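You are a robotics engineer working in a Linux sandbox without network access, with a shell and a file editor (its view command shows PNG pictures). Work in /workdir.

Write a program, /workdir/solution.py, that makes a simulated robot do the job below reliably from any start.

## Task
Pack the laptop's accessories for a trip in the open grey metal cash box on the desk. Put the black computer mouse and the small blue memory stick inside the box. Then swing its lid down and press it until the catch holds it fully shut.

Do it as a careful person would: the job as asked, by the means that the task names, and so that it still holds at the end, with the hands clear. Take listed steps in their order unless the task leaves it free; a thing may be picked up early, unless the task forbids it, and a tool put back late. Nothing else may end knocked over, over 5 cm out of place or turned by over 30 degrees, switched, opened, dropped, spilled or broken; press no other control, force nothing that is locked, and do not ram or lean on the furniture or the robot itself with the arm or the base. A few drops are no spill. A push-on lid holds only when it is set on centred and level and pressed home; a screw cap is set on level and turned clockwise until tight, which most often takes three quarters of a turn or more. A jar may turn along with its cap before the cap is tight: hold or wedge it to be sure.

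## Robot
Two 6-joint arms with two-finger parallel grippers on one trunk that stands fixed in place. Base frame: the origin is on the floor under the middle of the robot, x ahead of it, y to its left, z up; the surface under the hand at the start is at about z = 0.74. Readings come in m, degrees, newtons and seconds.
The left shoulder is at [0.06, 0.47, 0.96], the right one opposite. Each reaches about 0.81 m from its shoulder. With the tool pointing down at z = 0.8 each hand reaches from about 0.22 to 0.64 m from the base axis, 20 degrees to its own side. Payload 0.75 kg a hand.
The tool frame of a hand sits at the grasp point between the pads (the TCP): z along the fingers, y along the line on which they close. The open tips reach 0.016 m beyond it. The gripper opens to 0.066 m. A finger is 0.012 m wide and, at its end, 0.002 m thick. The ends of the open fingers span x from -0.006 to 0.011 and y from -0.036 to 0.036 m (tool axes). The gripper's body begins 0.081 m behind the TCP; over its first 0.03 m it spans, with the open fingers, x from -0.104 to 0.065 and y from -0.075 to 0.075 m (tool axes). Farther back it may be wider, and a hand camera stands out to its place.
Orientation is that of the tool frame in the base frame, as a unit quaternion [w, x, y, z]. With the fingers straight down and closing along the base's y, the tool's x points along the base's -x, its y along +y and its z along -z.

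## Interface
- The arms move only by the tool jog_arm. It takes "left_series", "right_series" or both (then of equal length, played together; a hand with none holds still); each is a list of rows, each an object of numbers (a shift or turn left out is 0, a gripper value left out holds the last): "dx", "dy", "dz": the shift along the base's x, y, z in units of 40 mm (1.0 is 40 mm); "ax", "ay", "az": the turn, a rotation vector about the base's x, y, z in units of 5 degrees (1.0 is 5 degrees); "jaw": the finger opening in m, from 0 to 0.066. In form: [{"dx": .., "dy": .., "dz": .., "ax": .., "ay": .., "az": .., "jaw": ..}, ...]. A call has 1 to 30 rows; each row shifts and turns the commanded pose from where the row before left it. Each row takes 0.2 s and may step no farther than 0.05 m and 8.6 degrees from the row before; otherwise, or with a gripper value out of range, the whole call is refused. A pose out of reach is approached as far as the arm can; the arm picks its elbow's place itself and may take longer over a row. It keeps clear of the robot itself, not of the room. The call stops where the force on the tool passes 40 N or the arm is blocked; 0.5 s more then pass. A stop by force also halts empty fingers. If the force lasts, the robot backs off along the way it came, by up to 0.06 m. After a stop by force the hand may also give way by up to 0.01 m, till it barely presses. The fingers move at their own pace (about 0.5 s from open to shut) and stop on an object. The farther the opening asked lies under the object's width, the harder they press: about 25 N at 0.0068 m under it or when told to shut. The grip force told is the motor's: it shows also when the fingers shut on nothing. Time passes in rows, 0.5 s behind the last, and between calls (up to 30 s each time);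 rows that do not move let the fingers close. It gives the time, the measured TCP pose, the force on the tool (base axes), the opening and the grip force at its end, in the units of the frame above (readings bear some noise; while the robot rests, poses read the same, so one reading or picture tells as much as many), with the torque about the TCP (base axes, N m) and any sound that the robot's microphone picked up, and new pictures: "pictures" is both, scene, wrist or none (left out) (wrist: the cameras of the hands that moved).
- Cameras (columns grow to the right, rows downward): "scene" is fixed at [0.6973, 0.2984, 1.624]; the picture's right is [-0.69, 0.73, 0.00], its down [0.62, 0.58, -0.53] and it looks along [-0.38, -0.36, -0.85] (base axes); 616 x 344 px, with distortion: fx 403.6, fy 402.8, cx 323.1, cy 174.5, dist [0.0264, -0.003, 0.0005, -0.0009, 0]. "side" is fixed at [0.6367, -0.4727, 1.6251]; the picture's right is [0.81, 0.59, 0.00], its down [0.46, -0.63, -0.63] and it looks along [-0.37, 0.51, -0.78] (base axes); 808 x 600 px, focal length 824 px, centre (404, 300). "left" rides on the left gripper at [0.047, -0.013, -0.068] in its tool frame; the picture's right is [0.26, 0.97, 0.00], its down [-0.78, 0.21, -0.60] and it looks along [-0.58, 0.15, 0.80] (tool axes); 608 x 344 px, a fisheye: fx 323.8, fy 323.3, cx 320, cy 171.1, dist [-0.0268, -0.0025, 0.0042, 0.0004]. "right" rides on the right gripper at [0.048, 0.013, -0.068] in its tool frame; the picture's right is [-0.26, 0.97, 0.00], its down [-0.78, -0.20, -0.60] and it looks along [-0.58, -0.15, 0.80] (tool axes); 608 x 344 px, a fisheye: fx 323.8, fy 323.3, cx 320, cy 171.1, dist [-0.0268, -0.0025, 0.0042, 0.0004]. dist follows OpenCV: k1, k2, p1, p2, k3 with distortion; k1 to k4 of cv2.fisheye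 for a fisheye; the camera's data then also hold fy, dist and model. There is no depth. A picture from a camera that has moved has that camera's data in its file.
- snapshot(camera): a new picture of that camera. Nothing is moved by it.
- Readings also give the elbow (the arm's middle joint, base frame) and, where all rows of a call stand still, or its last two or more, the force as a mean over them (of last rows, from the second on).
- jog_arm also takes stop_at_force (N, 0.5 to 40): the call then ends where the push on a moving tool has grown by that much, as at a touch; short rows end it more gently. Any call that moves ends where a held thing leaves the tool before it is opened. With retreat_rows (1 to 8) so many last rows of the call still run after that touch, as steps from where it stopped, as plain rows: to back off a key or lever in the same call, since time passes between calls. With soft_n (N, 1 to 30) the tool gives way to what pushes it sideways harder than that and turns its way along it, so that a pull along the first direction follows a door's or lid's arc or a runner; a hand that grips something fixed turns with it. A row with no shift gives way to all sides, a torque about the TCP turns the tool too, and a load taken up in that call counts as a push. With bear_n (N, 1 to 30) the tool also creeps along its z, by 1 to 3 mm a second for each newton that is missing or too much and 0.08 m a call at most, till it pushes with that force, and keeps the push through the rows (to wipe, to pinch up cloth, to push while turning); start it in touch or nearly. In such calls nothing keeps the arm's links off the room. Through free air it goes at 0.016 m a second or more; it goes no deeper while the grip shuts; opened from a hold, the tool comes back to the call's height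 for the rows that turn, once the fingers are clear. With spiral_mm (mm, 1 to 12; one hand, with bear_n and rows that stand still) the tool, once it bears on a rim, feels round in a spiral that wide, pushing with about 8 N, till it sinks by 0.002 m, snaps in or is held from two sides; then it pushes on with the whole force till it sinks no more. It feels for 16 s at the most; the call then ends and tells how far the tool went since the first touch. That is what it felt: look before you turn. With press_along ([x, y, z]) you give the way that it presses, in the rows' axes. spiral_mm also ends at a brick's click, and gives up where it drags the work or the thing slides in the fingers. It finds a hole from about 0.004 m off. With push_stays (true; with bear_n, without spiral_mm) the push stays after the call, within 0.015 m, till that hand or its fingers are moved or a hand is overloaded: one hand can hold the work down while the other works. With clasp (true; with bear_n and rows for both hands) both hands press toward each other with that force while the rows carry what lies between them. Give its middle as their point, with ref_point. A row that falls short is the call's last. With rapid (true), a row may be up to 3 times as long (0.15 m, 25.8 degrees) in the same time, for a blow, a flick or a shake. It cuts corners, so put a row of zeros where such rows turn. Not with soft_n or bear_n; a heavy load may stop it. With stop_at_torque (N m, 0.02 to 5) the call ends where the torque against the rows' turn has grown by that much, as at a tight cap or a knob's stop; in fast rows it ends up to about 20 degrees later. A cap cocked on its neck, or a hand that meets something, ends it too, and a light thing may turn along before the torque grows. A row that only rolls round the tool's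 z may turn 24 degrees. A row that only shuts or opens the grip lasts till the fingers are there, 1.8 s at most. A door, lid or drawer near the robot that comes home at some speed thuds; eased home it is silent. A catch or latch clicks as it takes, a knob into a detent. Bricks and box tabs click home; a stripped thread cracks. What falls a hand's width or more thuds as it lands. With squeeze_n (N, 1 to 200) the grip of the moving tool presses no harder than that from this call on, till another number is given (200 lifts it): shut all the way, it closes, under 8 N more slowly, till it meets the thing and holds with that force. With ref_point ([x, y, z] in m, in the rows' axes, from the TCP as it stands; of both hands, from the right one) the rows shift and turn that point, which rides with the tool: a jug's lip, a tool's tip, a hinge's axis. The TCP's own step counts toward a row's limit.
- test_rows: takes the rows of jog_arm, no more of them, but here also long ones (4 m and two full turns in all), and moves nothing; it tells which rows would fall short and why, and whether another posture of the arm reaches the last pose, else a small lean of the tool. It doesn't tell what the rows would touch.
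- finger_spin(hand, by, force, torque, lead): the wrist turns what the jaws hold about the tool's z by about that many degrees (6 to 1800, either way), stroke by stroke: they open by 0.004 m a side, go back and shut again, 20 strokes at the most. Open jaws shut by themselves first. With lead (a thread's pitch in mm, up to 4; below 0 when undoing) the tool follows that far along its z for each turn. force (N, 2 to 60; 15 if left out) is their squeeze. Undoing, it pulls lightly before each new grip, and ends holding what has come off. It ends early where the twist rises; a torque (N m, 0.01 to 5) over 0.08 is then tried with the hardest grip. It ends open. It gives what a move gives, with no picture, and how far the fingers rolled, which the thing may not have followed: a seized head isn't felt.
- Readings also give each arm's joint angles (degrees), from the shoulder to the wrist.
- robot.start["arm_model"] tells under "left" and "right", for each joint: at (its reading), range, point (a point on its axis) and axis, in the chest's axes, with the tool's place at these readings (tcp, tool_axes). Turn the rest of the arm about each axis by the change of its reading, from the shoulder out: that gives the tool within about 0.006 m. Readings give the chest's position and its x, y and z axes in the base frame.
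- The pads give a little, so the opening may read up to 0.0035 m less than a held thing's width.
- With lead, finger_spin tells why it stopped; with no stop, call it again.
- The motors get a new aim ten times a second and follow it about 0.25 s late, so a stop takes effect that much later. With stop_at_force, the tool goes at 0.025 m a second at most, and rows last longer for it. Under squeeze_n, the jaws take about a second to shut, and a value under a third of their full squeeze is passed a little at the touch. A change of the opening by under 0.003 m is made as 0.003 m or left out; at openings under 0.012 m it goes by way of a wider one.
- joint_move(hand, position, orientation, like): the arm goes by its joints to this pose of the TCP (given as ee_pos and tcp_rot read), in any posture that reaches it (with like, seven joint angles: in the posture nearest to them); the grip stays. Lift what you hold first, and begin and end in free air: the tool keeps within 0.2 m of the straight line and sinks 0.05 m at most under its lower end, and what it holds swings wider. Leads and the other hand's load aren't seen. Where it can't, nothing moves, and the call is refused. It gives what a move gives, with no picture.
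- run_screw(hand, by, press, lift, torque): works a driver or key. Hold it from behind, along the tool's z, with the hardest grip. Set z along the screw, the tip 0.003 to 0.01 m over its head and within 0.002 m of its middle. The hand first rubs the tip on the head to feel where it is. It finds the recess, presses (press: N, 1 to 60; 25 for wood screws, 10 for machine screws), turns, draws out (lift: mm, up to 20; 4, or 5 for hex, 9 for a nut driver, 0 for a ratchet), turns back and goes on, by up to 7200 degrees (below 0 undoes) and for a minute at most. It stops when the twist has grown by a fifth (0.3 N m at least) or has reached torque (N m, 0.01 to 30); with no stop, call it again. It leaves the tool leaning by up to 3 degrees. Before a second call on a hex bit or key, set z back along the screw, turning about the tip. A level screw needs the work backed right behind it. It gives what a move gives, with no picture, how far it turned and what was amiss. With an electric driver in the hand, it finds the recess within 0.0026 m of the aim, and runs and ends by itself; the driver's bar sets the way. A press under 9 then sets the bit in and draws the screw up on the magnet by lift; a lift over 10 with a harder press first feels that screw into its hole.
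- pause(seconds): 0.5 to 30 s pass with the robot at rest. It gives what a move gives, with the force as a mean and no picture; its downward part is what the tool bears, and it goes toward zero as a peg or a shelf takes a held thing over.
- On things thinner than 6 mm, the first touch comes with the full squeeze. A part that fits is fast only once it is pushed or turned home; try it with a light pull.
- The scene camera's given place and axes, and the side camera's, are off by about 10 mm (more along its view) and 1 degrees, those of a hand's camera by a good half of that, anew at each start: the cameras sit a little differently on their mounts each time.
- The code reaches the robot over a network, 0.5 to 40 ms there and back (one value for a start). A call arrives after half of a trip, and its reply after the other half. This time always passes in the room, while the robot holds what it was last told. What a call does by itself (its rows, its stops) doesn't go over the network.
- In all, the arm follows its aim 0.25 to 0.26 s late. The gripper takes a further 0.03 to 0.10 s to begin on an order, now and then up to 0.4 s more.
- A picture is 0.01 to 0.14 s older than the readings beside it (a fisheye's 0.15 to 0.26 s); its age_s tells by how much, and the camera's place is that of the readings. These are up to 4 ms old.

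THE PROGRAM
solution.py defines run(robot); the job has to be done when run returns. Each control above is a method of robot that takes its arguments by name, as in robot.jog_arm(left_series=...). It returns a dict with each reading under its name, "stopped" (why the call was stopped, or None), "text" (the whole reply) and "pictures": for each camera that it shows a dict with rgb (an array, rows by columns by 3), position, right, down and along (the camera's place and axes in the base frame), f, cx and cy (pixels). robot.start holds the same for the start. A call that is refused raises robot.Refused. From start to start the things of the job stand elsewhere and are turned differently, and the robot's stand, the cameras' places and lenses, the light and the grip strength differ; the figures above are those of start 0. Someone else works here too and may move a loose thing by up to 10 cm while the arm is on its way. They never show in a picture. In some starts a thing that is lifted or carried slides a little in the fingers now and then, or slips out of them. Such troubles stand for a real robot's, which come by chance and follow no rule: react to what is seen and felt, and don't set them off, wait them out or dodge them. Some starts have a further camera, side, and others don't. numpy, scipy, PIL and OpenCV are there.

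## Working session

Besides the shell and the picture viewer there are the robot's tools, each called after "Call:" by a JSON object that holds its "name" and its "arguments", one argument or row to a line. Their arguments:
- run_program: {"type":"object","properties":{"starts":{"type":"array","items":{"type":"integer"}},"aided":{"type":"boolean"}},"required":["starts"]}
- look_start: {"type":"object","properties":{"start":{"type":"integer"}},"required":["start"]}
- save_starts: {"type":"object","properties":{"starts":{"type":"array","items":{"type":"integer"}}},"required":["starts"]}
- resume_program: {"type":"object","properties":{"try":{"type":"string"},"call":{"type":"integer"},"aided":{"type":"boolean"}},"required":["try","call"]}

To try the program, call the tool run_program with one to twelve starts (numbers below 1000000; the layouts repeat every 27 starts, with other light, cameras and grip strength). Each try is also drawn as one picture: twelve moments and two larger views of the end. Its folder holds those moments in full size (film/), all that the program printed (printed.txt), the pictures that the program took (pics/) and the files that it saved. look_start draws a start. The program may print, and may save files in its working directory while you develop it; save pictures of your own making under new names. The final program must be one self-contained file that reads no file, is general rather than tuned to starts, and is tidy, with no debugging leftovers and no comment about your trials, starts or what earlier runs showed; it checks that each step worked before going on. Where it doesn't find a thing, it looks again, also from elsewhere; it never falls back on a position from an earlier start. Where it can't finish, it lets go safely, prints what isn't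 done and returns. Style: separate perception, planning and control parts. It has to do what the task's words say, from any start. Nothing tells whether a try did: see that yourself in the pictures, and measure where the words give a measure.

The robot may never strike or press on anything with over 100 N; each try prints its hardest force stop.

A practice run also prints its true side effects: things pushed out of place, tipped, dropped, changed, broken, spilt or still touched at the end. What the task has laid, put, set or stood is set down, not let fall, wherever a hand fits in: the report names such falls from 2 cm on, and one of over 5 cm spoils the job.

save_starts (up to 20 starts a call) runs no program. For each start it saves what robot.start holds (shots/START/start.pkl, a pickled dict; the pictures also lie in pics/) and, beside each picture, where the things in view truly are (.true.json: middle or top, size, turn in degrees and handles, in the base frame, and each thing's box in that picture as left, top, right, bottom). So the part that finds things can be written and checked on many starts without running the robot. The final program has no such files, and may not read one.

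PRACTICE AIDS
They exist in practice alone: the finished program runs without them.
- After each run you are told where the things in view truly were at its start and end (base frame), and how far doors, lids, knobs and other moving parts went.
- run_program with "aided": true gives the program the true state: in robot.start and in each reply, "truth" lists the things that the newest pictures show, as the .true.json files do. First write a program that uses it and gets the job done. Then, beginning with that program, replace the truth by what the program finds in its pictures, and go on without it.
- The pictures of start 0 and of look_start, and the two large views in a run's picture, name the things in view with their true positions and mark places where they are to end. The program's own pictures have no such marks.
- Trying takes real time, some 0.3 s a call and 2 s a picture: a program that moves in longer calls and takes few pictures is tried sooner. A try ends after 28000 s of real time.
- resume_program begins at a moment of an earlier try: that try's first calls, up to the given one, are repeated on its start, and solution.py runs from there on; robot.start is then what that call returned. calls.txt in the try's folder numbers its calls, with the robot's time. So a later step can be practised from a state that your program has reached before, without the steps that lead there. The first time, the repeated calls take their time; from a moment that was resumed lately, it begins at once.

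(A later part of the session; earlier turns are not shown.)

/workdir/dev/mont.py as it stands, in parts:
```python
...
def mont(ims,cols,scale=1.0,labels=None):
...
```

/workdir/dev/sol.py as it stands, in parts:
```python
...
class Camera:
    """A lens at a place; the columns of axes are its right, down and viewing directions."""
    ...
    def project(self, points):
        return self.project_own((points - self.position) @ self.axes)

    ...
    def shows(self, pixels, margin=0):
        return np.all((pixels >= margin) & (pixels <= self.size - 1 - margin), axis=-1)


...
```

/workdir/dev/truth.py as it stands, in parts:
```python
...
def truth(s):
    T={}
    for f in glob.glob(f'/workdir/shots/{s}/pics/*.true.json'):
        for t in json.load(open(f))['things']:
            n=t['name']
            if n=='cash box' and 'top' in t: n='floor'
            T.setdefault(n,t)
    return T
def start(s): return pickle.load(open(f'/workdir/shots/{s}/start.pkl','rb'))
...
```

```bash
cd /workdir; cat dev/build.py dev/truth.py dev/mont.py dev/lib.py dev/handerr.py; cat solution.py; cat shots/0/pics/000_scene.true.json | head -150
```

```text
import glob,sys,shutil
src=''.join(open(f).read() for f in sorted(glob.glob('/workdir/dev/parts/*.py')))
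open('/workdir/dev/sol.py','w').write(src)
if len(sys.argv)>1: open('/workdir/solution.py','w').write(src)
import json,glob,pickle,numpy as np
def truth(s):
    T={}
    for f in glob.glob(f'/workdir/shots/{s}/pics/*.true.json'):
        for t in json.load(open(f))['things']:
            n=t['name']
            if n=='cash box' and 'top' in t: n='floor'
            T.setdefault(n,t)
    return T
def start(s): return pickle.load(open(f'/workdir/shots/{s}/start.pkl','rb'))
if __name__=='__main__':
    for s in range(40):
        T=truth(s); d=start(s)
        m,k,b,l=T.get('computer mouse'),T.get('memory stick'),T.get('cash box'),T.get('cash box lid')
        print(s,'M',m['centre'],m['size'],m['yaw'],'S',k['centre'],k['size'],k['yaw'],'B',b['centre'],b['size'],b['yaw'],'piv',l['pivot'],l['now'],l['handles'])
    for s in range(40):
        T=truth(s); d=start(s)
        print(s,list(d['pictures']),d['pictures']['scene']['position'],d['pictures'].get('side',{}).get('position'),d['left_ee_pos'],d['right_ee_pos'],d['chest position'],T['floor']['size'],[n for n in T if n not in('computer mouse','memory stick','cash box','cash box lid','floor') and 'key' not in n])
import sys,cv2,numpy as np
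def mont(ims,cols,scale=1.0,labels=None):
    ims=[cv2.resize(i,None,fx=scale,fy=scale,interpolation=cv2.INTER_AREA if scale<1 else cv2.INTER_CUBIC) for i in ims]
    h=max(i.shape[0] for i in ims); w=max(i.shape[1] for i in ims)
    rows=(len(ims)+cols-1)//cols
    out=np.zeros((rows*h,cols*w,3),np.uint8)
    for k,i in enumerate(ims):
        r,c=divmod(k,cols); out[r*h:r*h+i.shape[0],c*w:c*w+i.shape[1]]=i
        if labels: cv2.putText(out,str(labels[k]),(c*w+4,r*h+16),0,0.55,(0,255,255),2)
    return out
if __name__=='__main__':
    out,cols,scale=sys.argv[1],int(sys.argv[2]),float(sys.argv[3])
    fs=sys.argv[4:]
    cv2.imwrite(out,mont([cv2.imread(f) for f in fs],cols,scale,[f.replace('shots/','').replace('pics/','')[-22:] for f in fs]))
import numpy as np, cv2, pickle
from scipy.spatial.transform import Rotation as Rot
def q2R(q): return Rot.from_quat([q[1],q[2],q[3],q[0]]).as_matrix()
def R2q(R):
    q=Rot.from_matrix(R).as_quat(); return [float(q[3]),float(q[0]),float(q[1]),float(q[2])]
def rv(v): return Rot.from_rotvec(v).as_matrix()
DOWN=np.diag([-1.,1,-1])
def ori(yaw=0,pitch=0,roll=0):
    return rv([0,0,np.radians(yaw)])@DOWN@rv([0,np.radians(pitch),0])@rv([np.radians(roll),0,0])
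def project(cam,P):
    P=np.asarray(P,float)-cam['position']
    x,y,z=P@cam['right'],P@cam['down'],P@cam['along']
    fy=cam.get('fy',cam['f']); d=cam.get('dist')
    if cam.get('model')=='fisheye':
        r=np.hypot(x,y); t=np.arctan2(r,z); t2=t*t
        s=t*(1+t2*(d[0]+t2*(d[1]+t2*(d[2]+t2*d[3]))))/np.maximum(r,1e-9)
        u,v=x*s,y*s
    else:
        u,v=x/z,y/z
        if d is not None:
            r2=u*u+v*v; k=1+r2*(d[0]+r2*(d[1]+r2*d[4]))
            u,v=u*k+2*d[2]*u*v+d[3]*(r2+2*u*u), v*k+d[2]*(r2+2*v*v)+2*d[3]*u*v
    return np.stack([cam['f']*u+cam['cx'],fy*v+cam['cy']],-1)
class Dev:
    def __init__(s,robot):
        s.r=robot; s.last=robot.start; s.log=[]
        s.cmd={h:(np.array(s.last[h+'_ee_pos']),q2R(s.last[h+'_tcp_rot'])) for h in('left','right')}
    def pose(s,h): return np.array(s.last[h+'_ee_pos']),q2R(s.last[h+'_tcp_rot'])
    def keep(s,r,tag):
        s.last={**s.last,**r}; s.log.append((tag,r)); return r
    def go(s,h,p,R=None,jaw=None,step=.03,ang=6,hold=0,tag='',**kw):
        p0,R0=s.cmd[h]; p=np.array(p,float); R=R0 if R is None else R
        w=Rot.from_matrix(R@R0.T).as_rotvec(degrees=True); d=p-p0
        n=max(1,int(np.ceil(max(np.linalg.norm(d)/step,np.linalg.norm(w)/ang))))
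        row=dict(zip(('dx','dy','dz','ax','ay','az'),map(float,[*(d/n/.04),*(w/n/5)])))
        if jaw is not None: row['jaw']=jaw
        rows=[row]*n+[{'dx':0.}]*hold
        while rows:
            k=dict(kw)
            if len(rows)>30: k.pop('pictures',None)
            r=s.keep(s.r.jog_arm(**{h+'_series':rows[:30]},**k),tag); rows=rows[30:]
            if r['stopped']: break
        s.cmd[h]=(p,R)
        pm,Rm=s.pose(h)
        print(tag,h,'t',r['clock'],'err',np.round((pm-p)*1000,1),np.round(Rot.from_matrix(Rm@R.T).as_rotvec(degrees=True),1),'F',r[h+'_ft_force'],'w',r[h+'_gripper_width'],r[h+'_grasp_force'],r['stopped'])
        return r
    def snap(s,c,tag=''):
        r=s.r.snapshot(camera=c); s.log.append((tag,{**s.last,**r})); return r
    def save(s): pickle.dump([('start',s.r.start)]+s.log,open('log.pkl','wb'))
from sol import *
import pickle,glob,time
from lib import q2R
from truth import *
from boxfit0 import boxpose
from mont import mont
def pose(r,h): return Pose(np.array(r[h+'_ee_pos']),q2R(r[h+'_tcp_rot']))
def tspot(s):
    c,R=boxpose(truth(s)); return np.array([c[0],c[1],np.arctan2(R[1,0],R[0,0])])
def overlay(view,shape,fit,i=0,k=1):
    cam=view.camera.nudged(fit.changes[i]); im=cv2.resize(view.rgb[...,::-1].astype(np.uint8),None,fx=k,fy=k)
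    im[cv2.resize(view.seen,None,fx=k,fy=k)==0]+=np.uint8([0,30,0])
    for p in cam.project(placed(shape.visible_edges(fit.spot,cam.position)[0],fit.spot)): cv2.circle(im,tuple(np.round(p*k).astype(int)),1,(0,0,255),-1)
    return im
if __name__=='__main__':
  ims=[];out=[]
  for s in(1,6,12):
    L=pickle.load(open(f'../runs/006_start{s}/log.pkl','rb')); st=L[0][1]
    for h in HANDS:
        eye=HandEye(st['pictures'][h],pose(st,h)); A=ArmModel(st['arm_model'][h],np.array(st['chest position']))
        V=[(t,r) for t,r in L if h in r['pictures']]
        for t,r in V[:6]:
            if r[h+'_gripper_width']>.065: eye.learn(r['pictures'][h]['rgb'])
        print(s,h,'eye',round(eye.support,2),np.round(eye.change*1000,1))
        for t,r in V:
            if t!='box': continue
            P=pose(r,h); m=eye.mount; cam=m.at(P.p+P.R@m.position,P.R@m.axes)
            v=View(r['pictures'][h]['rgb'],cam,(.05,.012),eye.finger_mask(r[h+'_gripper_width']))
            t0=time.time(); f=register(OPEN_BOX,v,tspot(s),np.array([1e-4]*3)); c=f.changes[0]
            tcp=cam.position+c[3:]+turn(c[:3])@(P.p-cam.position)-P.p; j=A.joints(P); Rz=turn_about(2,j[0])
            print('  q %.2f n %3d'%(quality(f.support[0]),f.support[0][1]),'rot(arm frame)',np.round(c[:3]@Rz/DEG,1),'tool',np.round(c[:3]@P.R/DEG,1),'tcp',np.round(tcp@Rz*1000),np.round(j/DEG))
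            ims.append(overlay(v,OPEN_BOX,f)); out.append((s,h,j,P,c,tcp,quality(f.support[0])))
  pickle.dump(out,open('handerr.pkl','wb')); print(time.time()-t0)
  cv2.imwrite('/tmp/a.png',mont(ims[::4][:12],3,.8))
import sys
sys.path.insert(0,'/workdir/dev')
from lib import *
import sol
from sol import Pose,DEG
def run(robot):
    d=Dev(robot); st=robot.start
    T={t['name']:t for t in st['truth']}
    A={h:sol.ArmModel(st['arm_model'][h],np.array(st['chest position'])) for h in sol.HANDS}
    rng=np.random.default_rng(1)
    def jgo(h,P,jaw=None,tag='',**kw):
        a=A[h]; j0=a.joints(Pose(*d.cmd[h])); j1=a.joints(P)
        n=int(max(np.abs(j1-j0).max()/(4*DEG),np.linalg.norm(P.p-d.cmd[h][0])/.025))+2
        S=a.pose(j0+np.linspace(0,1,n+1)[:,None]*(j1-j0))
        rows=[dict(zip(('dx','dy','dz','ax','ay','az'),map(float,[*((S.p[i+1]-S.p[i])/.04),*(sol.turn_vector(S.R[i+1]@S.R[i].T)/DEG/5)]))) for i in range(n)]
        if jaw is not None: rows[0]['jaw']=jaw
        rows+=[{'dx':0.}]*2
        while rows:
            r=d.keep(robot.jog_arm(**{h+'_series':rows[:30]},**(kw if len(rows)<=30 else {})),tag); rows=rows[30:]
            if r['stopped']: print(tag,r['stopped'])
        d.cmd[h]=(P.p,P.R); r['cmd']=(h,P.p,P.R)
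    park={'left':Pose(np.array([.3,.4,1.1]),ori(0)),'right':Pose(np.array([.3,-.4,1.1]),ori(0))}
    L=T['cash box lid']; u=-np.array(L['axis']); c=np.array(L['pivot'])-.06*np.cross([0,0,1],u)
    jgo('left',park['left'],pictures='wrist',tag='park')
    for h in ('right','left'):
        k=0
        while k<9:
            p=np.array([rng.uniform(.2,.6),rng.uniform(-.35,.25),rng.uniform(1.02,1.1)]); R=ori(rng.uniform(-180,180),rng.uniform(-10,30),rng.uniform(-15,15))
            dd=(c-p)@R-[.047,0,-.068]; 
            if A[h].slack(A[h].joints(Pose(p,R)))<4*DEG or np.linalg.norm(dd)>.45: continue
            if sol.unit(dd)@sol.unit(np.array([-.42,0,.9]))<.97: continue
            jgo(h,Pose(p,R),jaw=(.066,.066,.045)[k%3],tag='box',pictures='wrist'); k+=1
        jgo(h,park[h],jaw=.066,tag='park',pictures='wrist')
    for name,w in(('memory stick',.04),('computer mouse',.066)):
        t=T[name]; best=None
        for flip in (0,180):
            for pit in (0,10,20,30):
                P=Pose(np.array(t['centre'])+[0,0,.065],ori(t['yaw']+flip,pit)); s=A['left'].slack(A['left'].joints(P))
                if s>4*DEG and(best is None or pit<best[0]): best=(pit,P)
        if best is None: continue
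        P=best[1]; jgo('left',P.shifted([-.04,.04,.16]),jaw=w)
        for dz in(.08,.035,0,-.015): jgo('left',P.shifted([0,0,dz]),tag=name,pictures='wrist')
        jgo('left',P.shifted([-.04,.04,.16]))
    jgo('left',park['left'])
    d.save()
{"time_s": 0.0, "things": [{"name": "computer mouse", "centre": [0.542, 0.091, 0.757], "size": [0.105, 0.06, 0.034], "yaw": 85.0, "tilt": 0, "foot_top_z": [0.74, 0.774], "box": [279, 268, 319, 311]}, {"name": "cash box", "top": [0.389, -0.156, 0.744], "size": [0.229, 0.147], "yaw": -18.0}, {"name": "memory stick", "centre": [0.235, 0.067, 0.744], "size": [0.05, 0.018, 0.009], "yaw": 132.0, "tilt": 0, "foot_top_z": [0.74, 0.749], "box": [369, 189, 389, 197]}, {"name": "cash box lid", "centre": [0.43, -0.032, 0.874], "handles": [[0.432, -0.026, 0.96]], "moves": "turns", "axis": [-0.95, 0.31, 0.0], "pivot": [0.416, -0.074, 0.794], "now": 105.0, "shut_open": [0.0, 105.0], "box": [229, 147, 349, 226]}, {"name": "cash box", "centre": [0.389, -0.156, 0.766], "size": [0.25, 0.168, 0.053], "yaw": -18.0, "tilt": 0, "foot_top_z": [0.74, 0.793], "box": [210, 126, 321, 216]}, {"name": "laptop enter key", "centre": [0.457, 0.242, 0.757], "handles": [[0.457, 0.242, 0.758]], "moves": "slides", "axis": [0.0, 0.0, -1.0], "now": -0.0, "shut_open": [0.0, 0.001], "box": [369, 298, 389, 318]}, {"name": "laptop period key", "centre": [0.434, 0.288, 0.757], "handles": [[0.434, 0.288, 0.758]], "moves": "slides", "axis": [0.0, 0.0, -1.0], "now": -0.0, "shut_open": [0.0, 0.001], "box": [397, 309, 410, 321]}, {"name": "laptop delete key", "centre": [0.502, 0.238, 0.757], "handles": [[0.502, 0.238, 0.758]], "moves": "slides", "axis": [0.0, 0.0, -1.0], "now": -0.0, "shut_open": [0.0, 0.001], "box": [355, 314, 372, 331]}, {"name": "laptop semicolon key", "centre":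 [0.457, 0.277, 0.757], "handles": [[0.457, 0.277, 0.758]], "moves": "slides", "axis": [0.0, 0.0, -1.0], "now": -0.0, "shut_open": [0.0, 0.001], "box": [385, 313, 399, 326]}]}
```

```bash
cd /workdir; python dev/mont.py /tmp/a.png 3 0.9 shots/{0,1,2,3,4,5,6,7,8,9,10,11}/pics/000_scene.png; python dev/mont.py /tmp/b.png 2 1 shots/0/pics/000_{scene,side,left,right}.png; ls shots/*/pics/000_side.png | wc -l
```

```text
40
```

View /tmp/a.png

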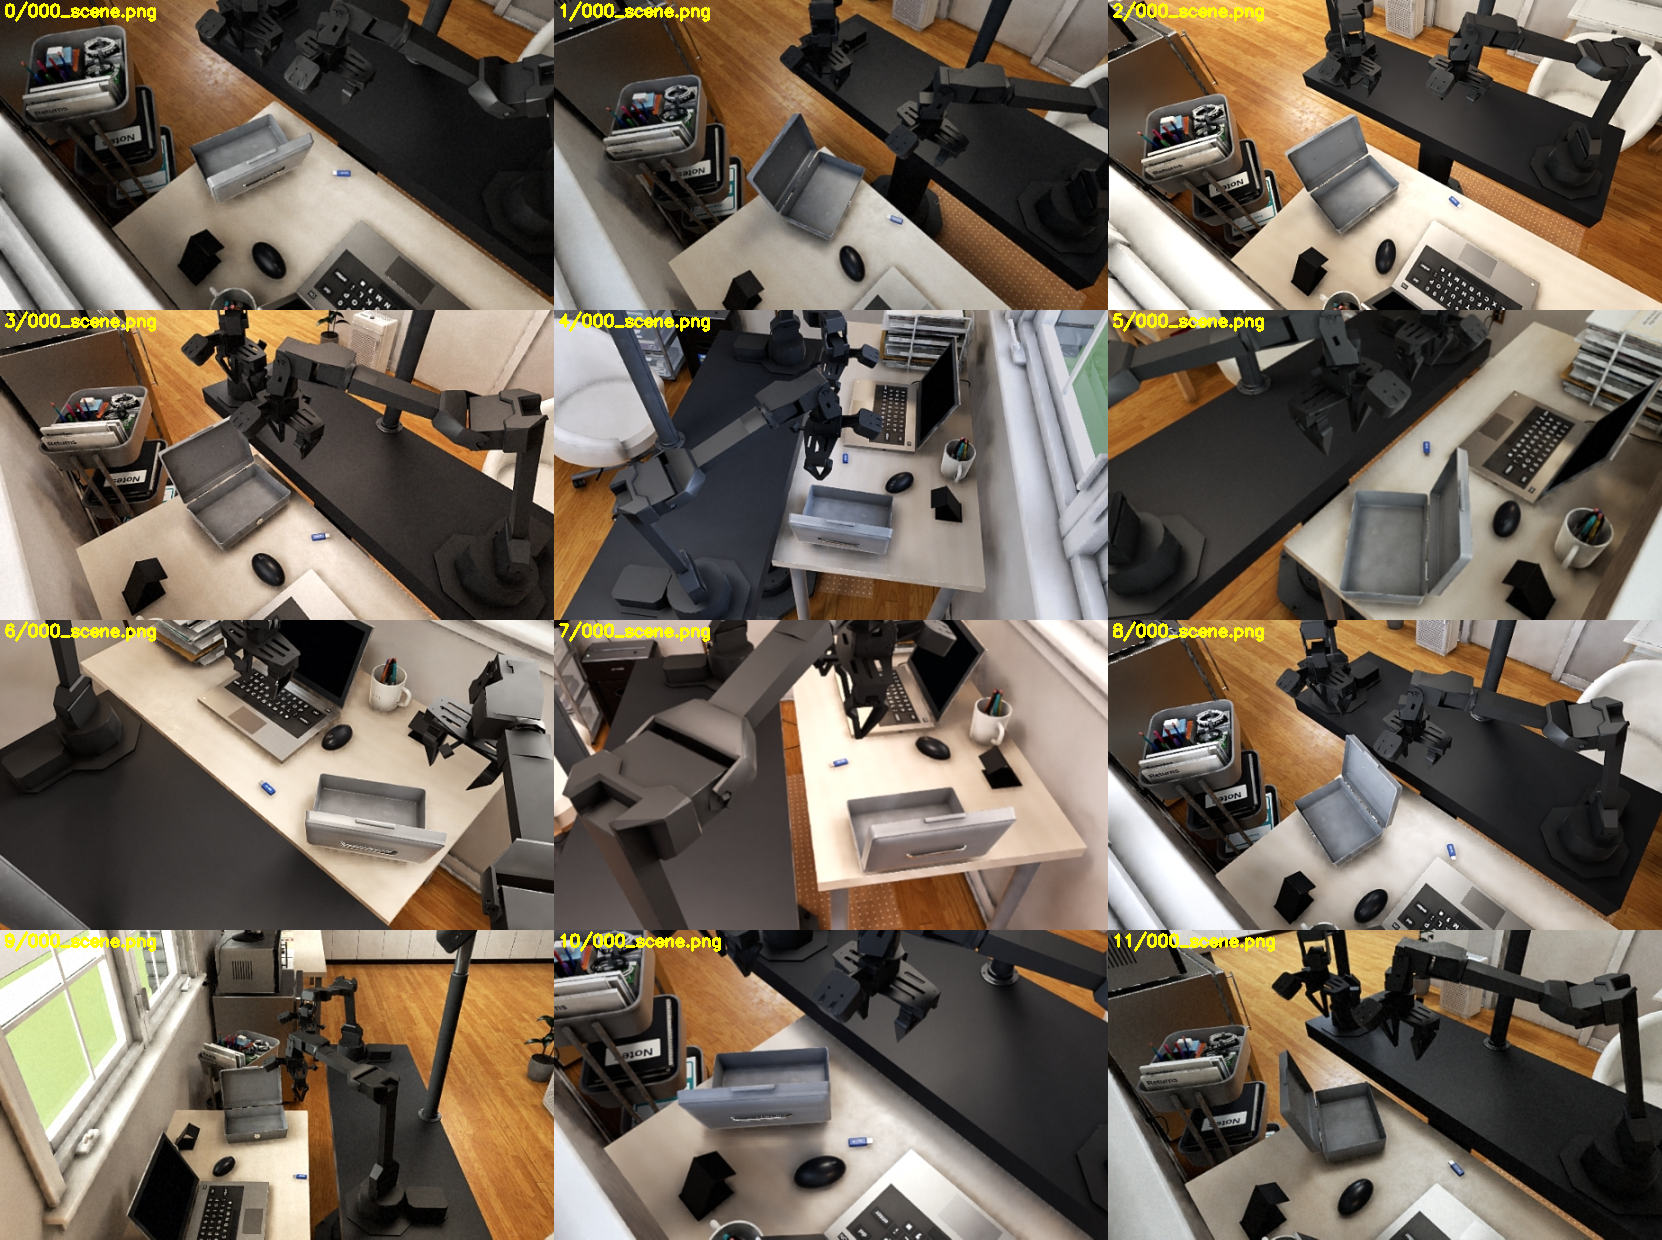

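View /tmp/b.png

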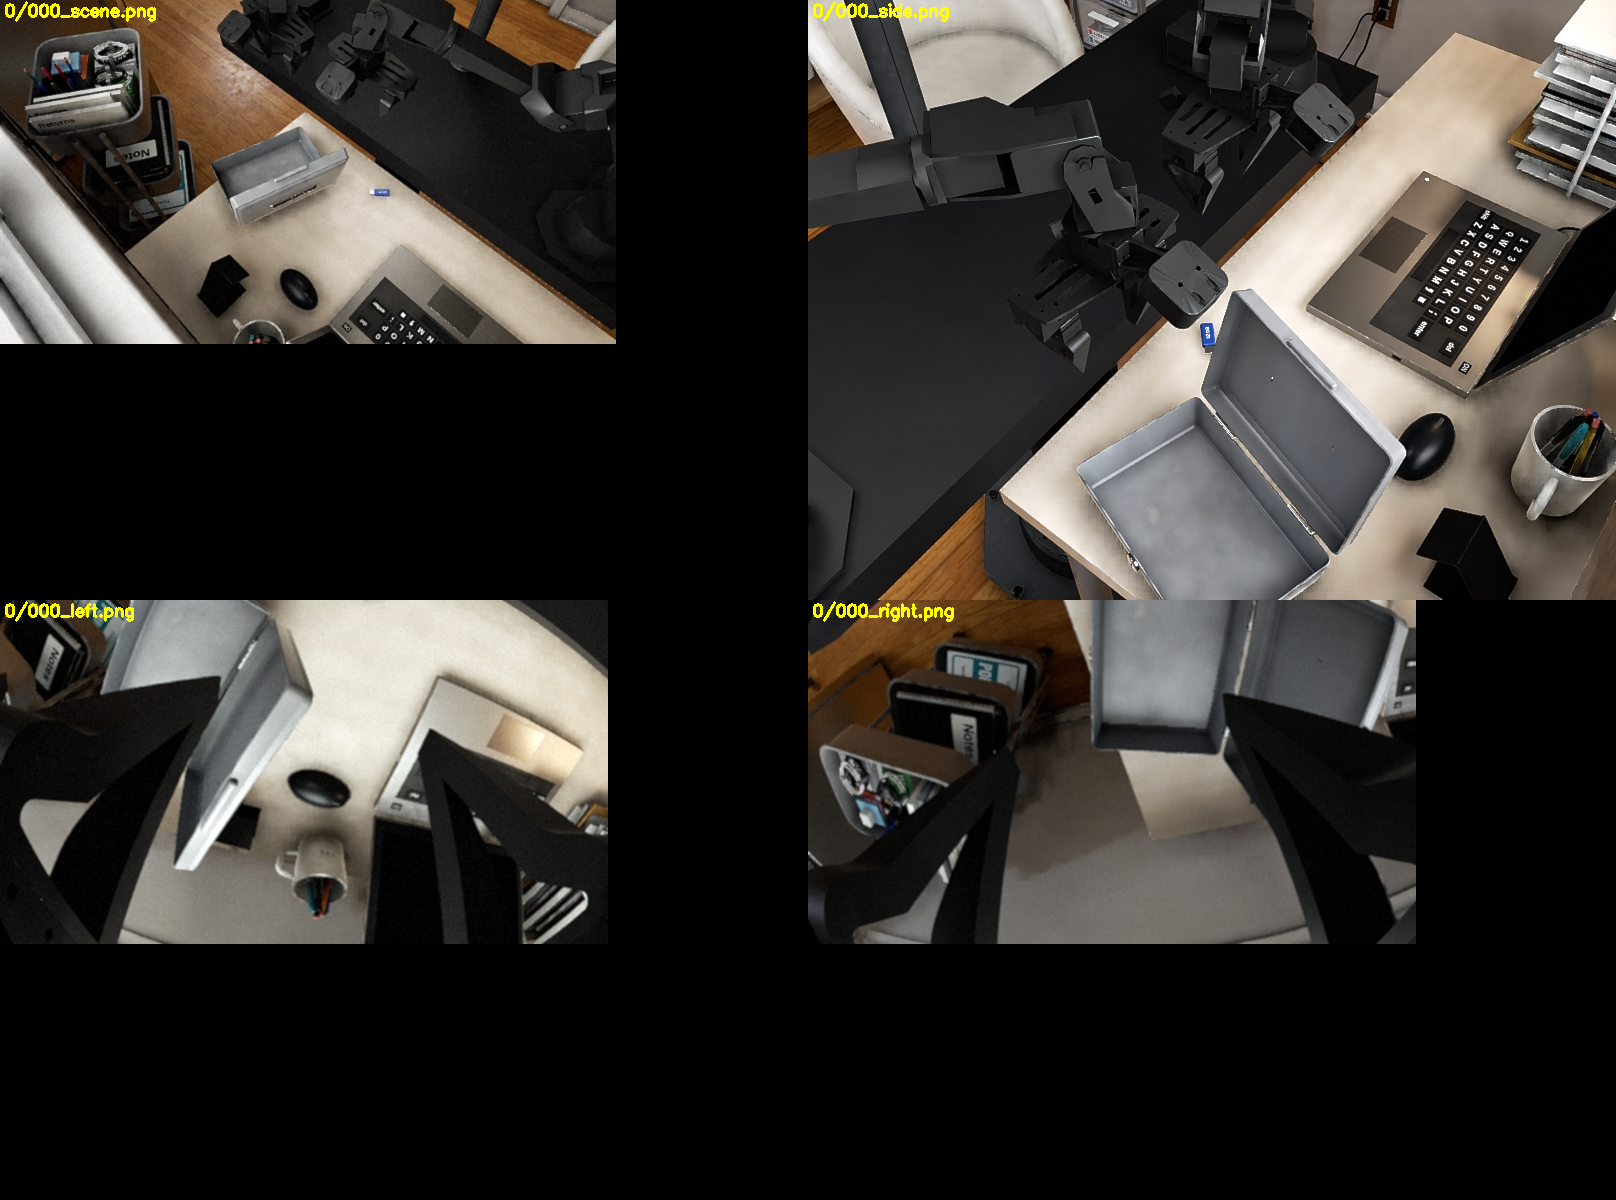

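```bash
cd /workdir/dev; python - <<'E'
import pickle,glob
seen=set()
for f in glob.glob('../runs/*/log.pkl'):
    for t,r in pickle.load(open(f,'rb')):
        tx=r.get('text','')
        if r.get('stopped') or 'short' in tx or 'reach' in tx:
            k=tx[:60]
            if k not in seen:
                seen.add(k); print(f,t,r.get('stopped'),'|',tx[:420].replace('\n',' / '))
L=pickle.load(open('../runs/005_start3/log.pkl','rb'))
print(L[3][1]['text'][:1500]); print(L[3][1].keys())
print([ (t,r.get('heard')) for t,r in L if r.get('heard')])
from truth import *
import numpy as np
for s in range(27):
    T=truth(s); e=np.array(T['laptop enter key']['centre'][:2]) if 'laptop enter key' in T else np.zeros(2)
    print(s,'enter',e,'M',np.round(T['computer mouse']['centre'][:2]-e,3),T['computer mouse']['yaw'],'S',np.round(T['memory stick']['centre'][:2]-e,3),T['memory stick']['yaw'],'B',np.round(T['cash box']['centre'][:2]-e,3),T['cash box']['yaw'])
E
cat ../runs/005_start3/calls.txt | head; ls ../runs
```

```text
clock: 5.8
left_ee_pos: [0.2511, 0.2985, 1.0847]
left_tcp_rot: [0.0, 0.001, 1.0, -0.003]
left_ft_force: [7.5, -6.8, 2.5]
left_ft_torque: [-0.16, -0.31, 0.05]
left_gripper_width: 0.066
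left_grasp_force: 0.0
left_joint angles: [41.7, -19.3, 0.0, 105.2, 0.3, 93.9, 41.6]
left_elbow: [0.028, 0.4989, 1.2629]
right_ee_pos: [0.3592, -0.2736, 0.9283]
right_tcp_rot: [0.005, -0.043, 0.999, 0.007]
right_ft_force: [3.6, 1.7, 6.2]
right_ft_torque: [-0.27, 0.31, 0.06]
right_gripper_width: 0.0
right_grasp_force: 25.1
right_joint angles: [33.1, 4.5, 0.0, 110.5, 0.5, 64.2, 28.0]
right_elbow: [0.1291, -0.4252, 1.2539]
right joints allow a turn about the tool's z of: [140.0, -200.0]
chest position: [-0.0, 0.0, 0.96]
chest axes: [[1.0, 0.0, 0.0], [0.0, 1.0, 0.0], [0.0, 0.0, 1.0]]
dict_keys(['stopped', 'text', 'clock', 'left_ee_pos', 'left_tcp_rot', 'left_ft_force', 'left_ft_torque', 'left_gripper_width', 'left_grasp_force', 'left_joint angles', 'left_elbow', 'right_ee_pos', 'right_tcp_rot', 'right_ft_force', 'right_ft_torque', 'right_gripper_width', 'right_grasp_force', 'right_joint angles', 'right_elbow', "right joints allow a turn about the tool's z of", 'chest position', 'chest axes', 'truth', 'pictures'])
[('th56', 'click'), ('', 'click')]
0 enter [0.457 0.242] M [ 0.085 -0.151] 85.0 S [-0.222 -0.175] 132.0 B [-0.068 -0.398] -18.0
1 enter [0.607 0.292] M [-0.07  -0.136] -107.0 S [-0.255 -0.14 ] 113.0 B [-0.153 -0.34 ] -159.0
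2 enter [0. 0.] M [0.591 0.126] -157.0 S [0.312 0.218] -105.0 B [ 0.479 -0.075] 165.0
3 enter [0.457 0.242] M [-0.06  -0.123] -83.0 S [-0.23  -0.108] -31.0 B [-0.112 -0.325] -175.0
4 enter [0.457 0.192] M [ 0.052 -0.185] -139.0 S [-0.131 -0.101] -83.0 B [-0.095 -0.35 ] 178.0
5 enter [0.457 0.242] M [ 0.068 -0.128] -78.0 S [-0.209 -0.064] 128.0 B [-0.096 -0.364] -55.0
6 enter [0.507 0.192] M [ 0.021 -0.102] 177.0 S [-0.224 -0.079] -93.0 B [-0.132 -0.319] 122.0
7 enter [0.507 0.292] M [ 0.063 -0.138] 130.0 S [-0.195 -0.154] 13.0 B [-0.078 -0.411] -179.0
8 enter [0.457 0.242] M [ 0.077 -0.106] -5.0 S [-0.185 -0.032] -130.0 B [-0.037 -0.349] 77.0
9 enter [0.557 0.342] M [ 0.026 -0.134] -123.0 S [-0.254 -0.09 ] 174.0 B [-0.07  -0.364] -170.0
10 enter [0.407 0.192] M [ 0.019 -0.146] 153.0 S [-0.086 -0.138] -39.0 B [-0.036 -0.358] -40.0
11 enter [0.457 0.242] M [ 0.018 -0.165] -172.0 S [-0.219 -0.052] 77.0 B [-0.117 -0.366] -118.0
12 enter [0.457 0.242] M [-0.068 -0.147] -82.0 S [-0.22  -0.157] 110.0 B [-0.058 -0.374] 155.0
13 enter [0. 0.] M [0.438 0.179] -3.0 S [0.323 0.167] 98.0 B [ 0.417 -0.027] -153.0
14 enter [0.507 0.242] M [-0.082 -0.156] -164.0 S [-0.193 -0.139] 155.0 B [ 0.005 -0.376] -104.0
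15 enter [0.457 0.192] M [-0.026 -0.129] -1.0 S [-0.209 -0.087] 179.0 B [-0.034 -0.365] 117.0
16 enter [0. 0.] M [0.494 0.137] 176.0 S [0.308 0.128] 136.0 B [ 0.36  -0.067] -130.0
17 enter [0.457 0.242] M [-0.072 -0.131] -73.0 S [-0.221 -0.246] -49.0 B [-0.012 -0.354] 124.0
18 enter [0.457 0.242] M [-0.104 -0.141] 7.0 S [-0.227 -0.129] 47.0 B [-0.124 -0.356] -104.0
19 enter [0.507 0.292] M [-0.067 -0.175] 78.0 S [-0.233 -0.147] -171.0 B [-0.075 -0.37 ] -167.0
20 enter [0.457 0.242] M [ 0.039 -0.124] -84.0 S [-0.175 -0.263] -59.0 B [-0.038 -0.329] -95.0
21 enter [0.457 0.192] M [-0.043 -0.16 ] 144.0 S [-0.211 -0.139] 75.0 B [-0.112 -0.34 ] -174.0
1 2.2 s jog_arm
2 4.1 s jog_arm
3 5.8 s jog_arm
4 7.1 s jog_arm
5 8.3 s jog_arm
6 9.2 s jog_arm
7 10.1 s jog_arm
8 11.0 s jog_arm
9 12.0 s jog_arm
10 12.9 s jog_arm
003_start0
004_start0
005_start3
006_start1
006_start12
006_start6Traceback (most recent call last):
  File "<stdin>", line 17, in <module>
KeyError: 'cash box'
```

```bash
cd /workdir; head -c 3000 runs/003_start0/printed.txt; echo; tail -22 runs/005_start3/printed.txt
```

```text
/workdir/runs/003_start0 ['.link', 'solution.py', 'printed.txt', 'pics'] True
['Refused', 'start']
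clock: 0.8
left_ee_pos: [0.2892, 0.0278, 1.0835]
left_tcp_rot: [-0.004, 0.001, 1.0, 0.006]
left_ft_force: [7.6, -15.9, 10.8]
left_mean force: [6.11, -12.45, 8.31]
left_ft_torque: [0.38, 0.15, -0.03]
left_gripper_width: 0.066
left_grasp_force: 0.0
left_joint angles: [62.6, 35.8, 0.0, 31.6, 0.1, 113.4, 62.5]
left_elbow: [0.163, 0.271, 1.1678]
right_ee_pos: [0.3053, -0.1795, 1.0668]
right_tcp_rot: [-0.004, 0.0, 1.0, -0.003]
right_ft_force: [-3.6, -4.3, -3.5]
right_mean force: [-2.17, -3.21, -3.01]
right_ft_torque: [0.33, -0.12, 0.03]
right_gripper_width: 0.066
right_grasp_force: 0.0
right_joint angles: [49.8, 4.5, 0.0, 83.2, 0.1, 93.0, 49.7]
right_elbow: [0.1129, -0.4071, 1.254]
left joints allow a turn about the tool's z of: [230.0, -110.0]
chest position: [-0.0002, 0.0001, 0.9599]
chest axes: [[1.0, 0.0, 0.0], [0.0, 1.0, 0.0], [0.0, 0.0, 1.0]]
dict_keys(['stopped', 'text', 'clock', 'left_ee_pos', 'left_tcp_rot', 'left_ft_force', 'left_mean force', 'left_ft_torque', 'left_gripper_width', 'left_grasp_force', 'left_joint angles', 'left_elbow', 'right_ee_pos', 'right_tcp_rot', 'right_ft_force', 'right_mean force', 'right_ft_torque', 'right_gripper_width', 'right_grasp_force', 'right_joint angles', 'right_elbow', "left joints allow a turn about the tool's z of", 'chest position', 'chest axes', 'truth', 'pictures'])
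[0.2892, 0.0278, 1.0834] 1.5
[0.2892, 0.0278, 1.0834] 2.2
[0.2892, 0.0278, 1.0833] 3.0
2mm [0.2899, 0.0278, 1.0833] 3.7
2mm [0.2908, 0.0282, 1.0871] 4.4
2mm [0.2931, 0.029, 1.0872] 5.2
2mm [0.2949, 0.0295, 1.0902] 5.9
2mm [0.2971, 0.03, 1.0898] 6.6
2mm [0.3, 0.0298, 1.0901] 7.3
-2mm [0.2996, 0.0301, 1.0881] 8.1
-2mm [0.2978, 0.0291, 1.0866] 8.8
-2mm [0.2967, 0.0281, 1.0822] 9.5
-2mm [0.2951, 0.028, 1.0798] 10.3
-2mm [0.2933, 0.0269, 1.0756] 11.0
-2mm [0.2914, 0.0262, 1.0754] 11.7
40mm [0.3125, 0.0302, 1.0865] [-0.004, 0.0, 1.0, 0.005] [-1.1, 3.2, -0.2] 12.6
40mm [0.3152, 0.0298, 1.0845] [-0.004, 0.0, 1.0, 0.004] [-4.1, 6.7, -4.4] 13.3
40mm [0.3171, 0.0305, 1.082] [-0.005, 0.0, 1.0, 0.006] [4.5, -8.2, 5.2] 14.0
-40mm [0.2798, 0.0281, 1.0753] [-0.005, 0.002, 1.0, 0.009] [12.3, -25.0, 10.4] 14.9
-40mm [0.2387, 0.0278, 1.0721] [-0.008, 0.001, 1.0, 0.017] [10.5, -24.2, 11.8] 15.6
-40mm [0.1973, 0.0274, 1.0728] [-0.006, 0.002, 1.0, 0.015] [8.0, -23.8, 9.7] 16.4
dict_keys(['stopped', 'text', 'taken', 'truth', 'pictures']) taken
{'stopped': None, 'text': 'left hand would fall short: row 2 (row 2: joint 2 at its end (1 is at the shoulder); short by 0.12 m and 0.0 degrees; no clear posture reaches the last pose from here)', 'left hand would fall short': 'row 2 (row 2: joint 2 at its end (1 is at the shoulder); short by 0.12 m and 0.0 degrees; no clear posture reaches the last pose from here)', 'truth': [{'name': 'computer mouse', 'centre': [0.542, 0.091, 0.757], 'size': [0.105, 0.06, 0.034], 'yaw': 85.0, 'tilt': 0, 'foot_top_z': [0.74, 0.774]}, {'name': 
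th10 right t 18.1 err [-3.6 -7.8  0.6] [-0.1  0.2 -0.1] F [-11.4, -16.4, 0.7] w 0.0 25.6 None
   lid -0.0 []
th5 right t 19.0 err [-4.9 -7.2  1.3] [-0.1  0.2 -0.1] F [-10.1, -17.0, 1.9] w 0.0 25.3 None
   lid -0.0 []
press right t 20.6 err [-3.4 -4.5  2.2] [ 0.3 -0.1 -0.1] F [-3.2, -5.2, 3.8] w 0.0 25.3 None
   lid -0.0 []
press right t 22.1 err [-2.8 -3.1  2.9] [ 0.5 -0.2 -0.1] F [-2.2, -3.5, 5.1] w 0.0 25.2 None
   lid -0.0 []
press right t 23.6 err [-2.3 -2.5  5.1] [ 0.6 -0.3 -0.1] F [3.1, 5.0, 6.0] w 0.0 25.3 None
   lid -0.0 []
press right t 25.1 err [-1.9 -2.3  5. ] [ 0.7 -0.4 -0.1] F [3.7, 4.2, 9.3] w 0.0 25.4 None
   lid -0.0 []
press right t 26.6 err [-1.8 -2.2 10.9] [ 0.7 -0.4 -0.1] F [4.2, 6.4, 16.5] w 0.0 25.2 None
   lid -0.0 []
press right t 28.2 err [-1.  -0.9 17. ] [ 1.2 -0.9 -0.2] F [2.2, 2.1, 20.3] w 0.0 25.4 None
   lid -0.0 []
press right t 29.7 err [-0.9 -0.8 22.9] [ 1.5 -1.  -0.2] F [2.1, 1.4, 26.0] w 0.0 25.4 None
   lid -0.0 []
press right t 31.2 err [-0.8 -0.7 28.9] [ 1.7 -1.2 -0.2] F [-3.3, -6.7, 32.7] w 0.0 25.9 None
   lid -0.0 []
up right t 32.8 err [ -3.5  -4.4 -19.2] [-1.5  1.  -0.1] F [-1.6, -2.4, -7.7] w 0.0 25.5 None
   lid -0.0
```

```bash
cd /workdir/dev; python - <<'E'
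import pickle,cv2
from mont import mont
ims=[]
for s in (1,6,12):
    L=pickle.load(open(f'../runs/006_start{s}/log.pkl','rb'))
    for n in('memory stick','computer mouse'):
        V=[r for t,r in L if t==n]
        for r in V[0:1]+V[2:4]: ims.append(r['pictures']['left']['rgb'][...,::-1].copy())
cv2.imwrite('/tmp/a.png',mont(ims,3,.9))
E
```

```text
(no output)
```

View /tmp/a.png

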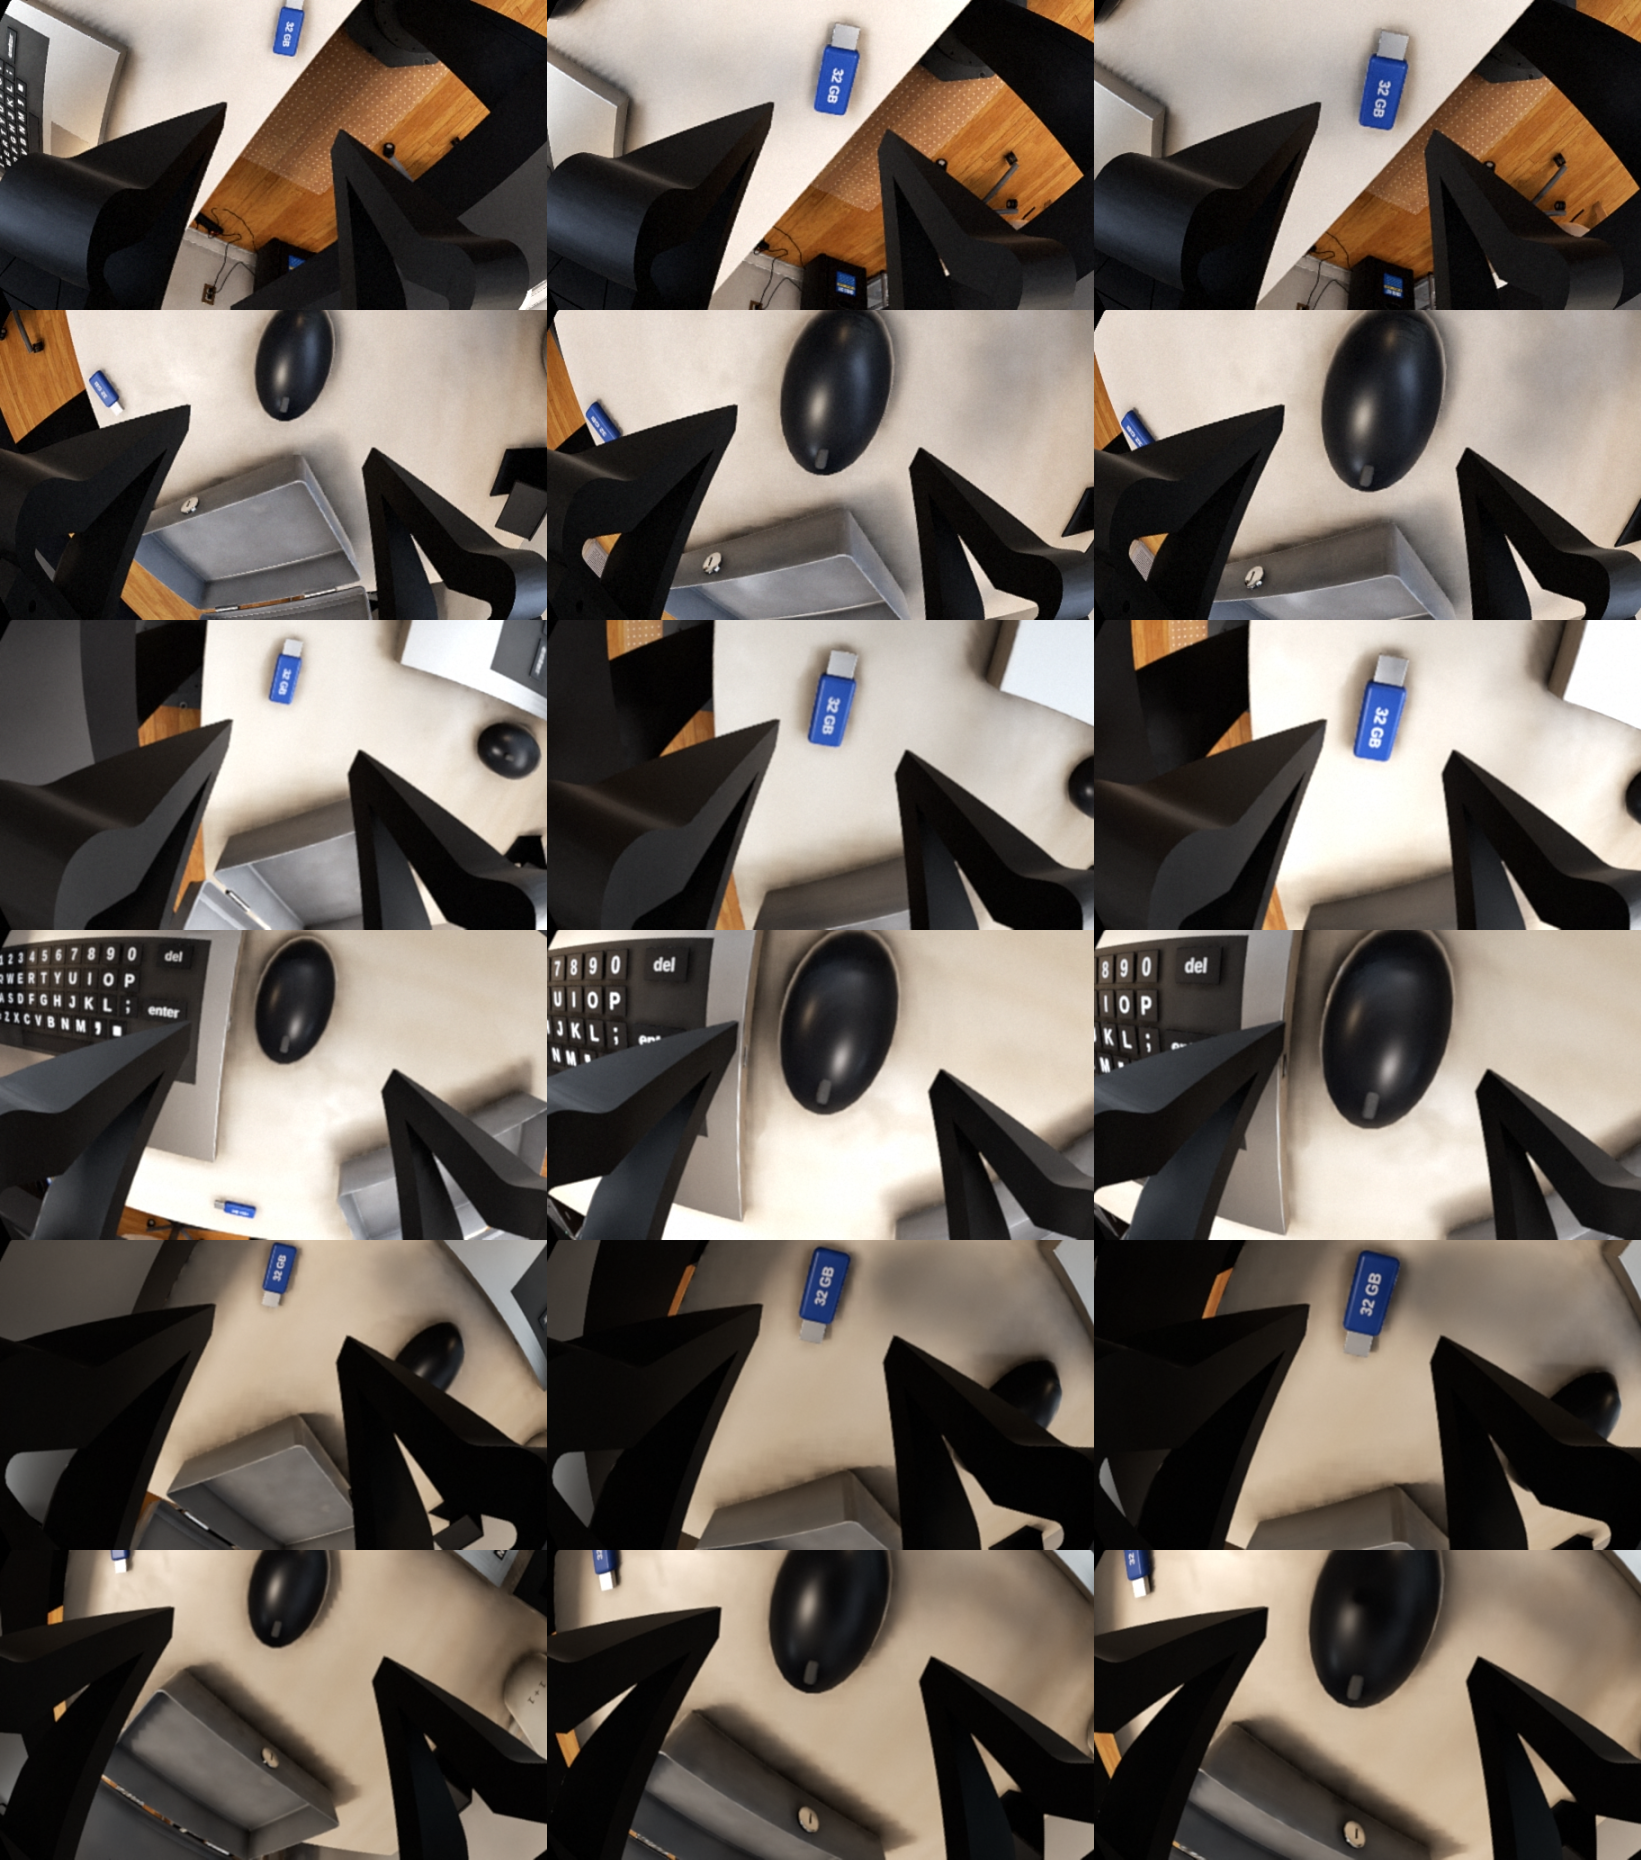

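```bash
cd /workdir/dev; python - <<'E'
from truth import *
import cv2, sol
from mont import mont
ims=[]
for s in range(0,27):
    T=truth(s); d=start(s)
    if 'laptop enter key' not in T: continue
    e=np.array(T['laptop enter key']['centre']); 
    for c in('side','scene','left'):
        cam=sol.Camera(d['pictures'][c]); P=e+[.2,-.19,.03]; p=cam.project(P); k=cam.focal[0]/np.linalg.norm(P-cam.position)
        if cam.shows(p,k*.09) and (c!='left' or 220<p[0]<420):
            z=1000/k; M=np.array([[z,0,160-z*p[0]],[0,z,160-z*p[1]]])
            ims.append(cv2.warpAffine(d['pictures'][c]['rgb'][...,::-1].copy(),M,(320,320),flags=cv2.INTER_CUBIC))
print(len(ims))
cv2.imwrite('/tmp/a.png',mont(ims[:20],5,1))
E
grep -h -i "stand\|mug\|laptop\"" -o ../shots/*/pics/*.true.json | sort | uniq -c; python - <<'E'
import sys; sys.path.insert(0,'/workdir/dev')
from truth import *
for s in range(40):
    T=truth(s)
    for n in T:
        if 'stand' in n or 'mug' in n: print(s,T[n])
E
```

```text
44
```

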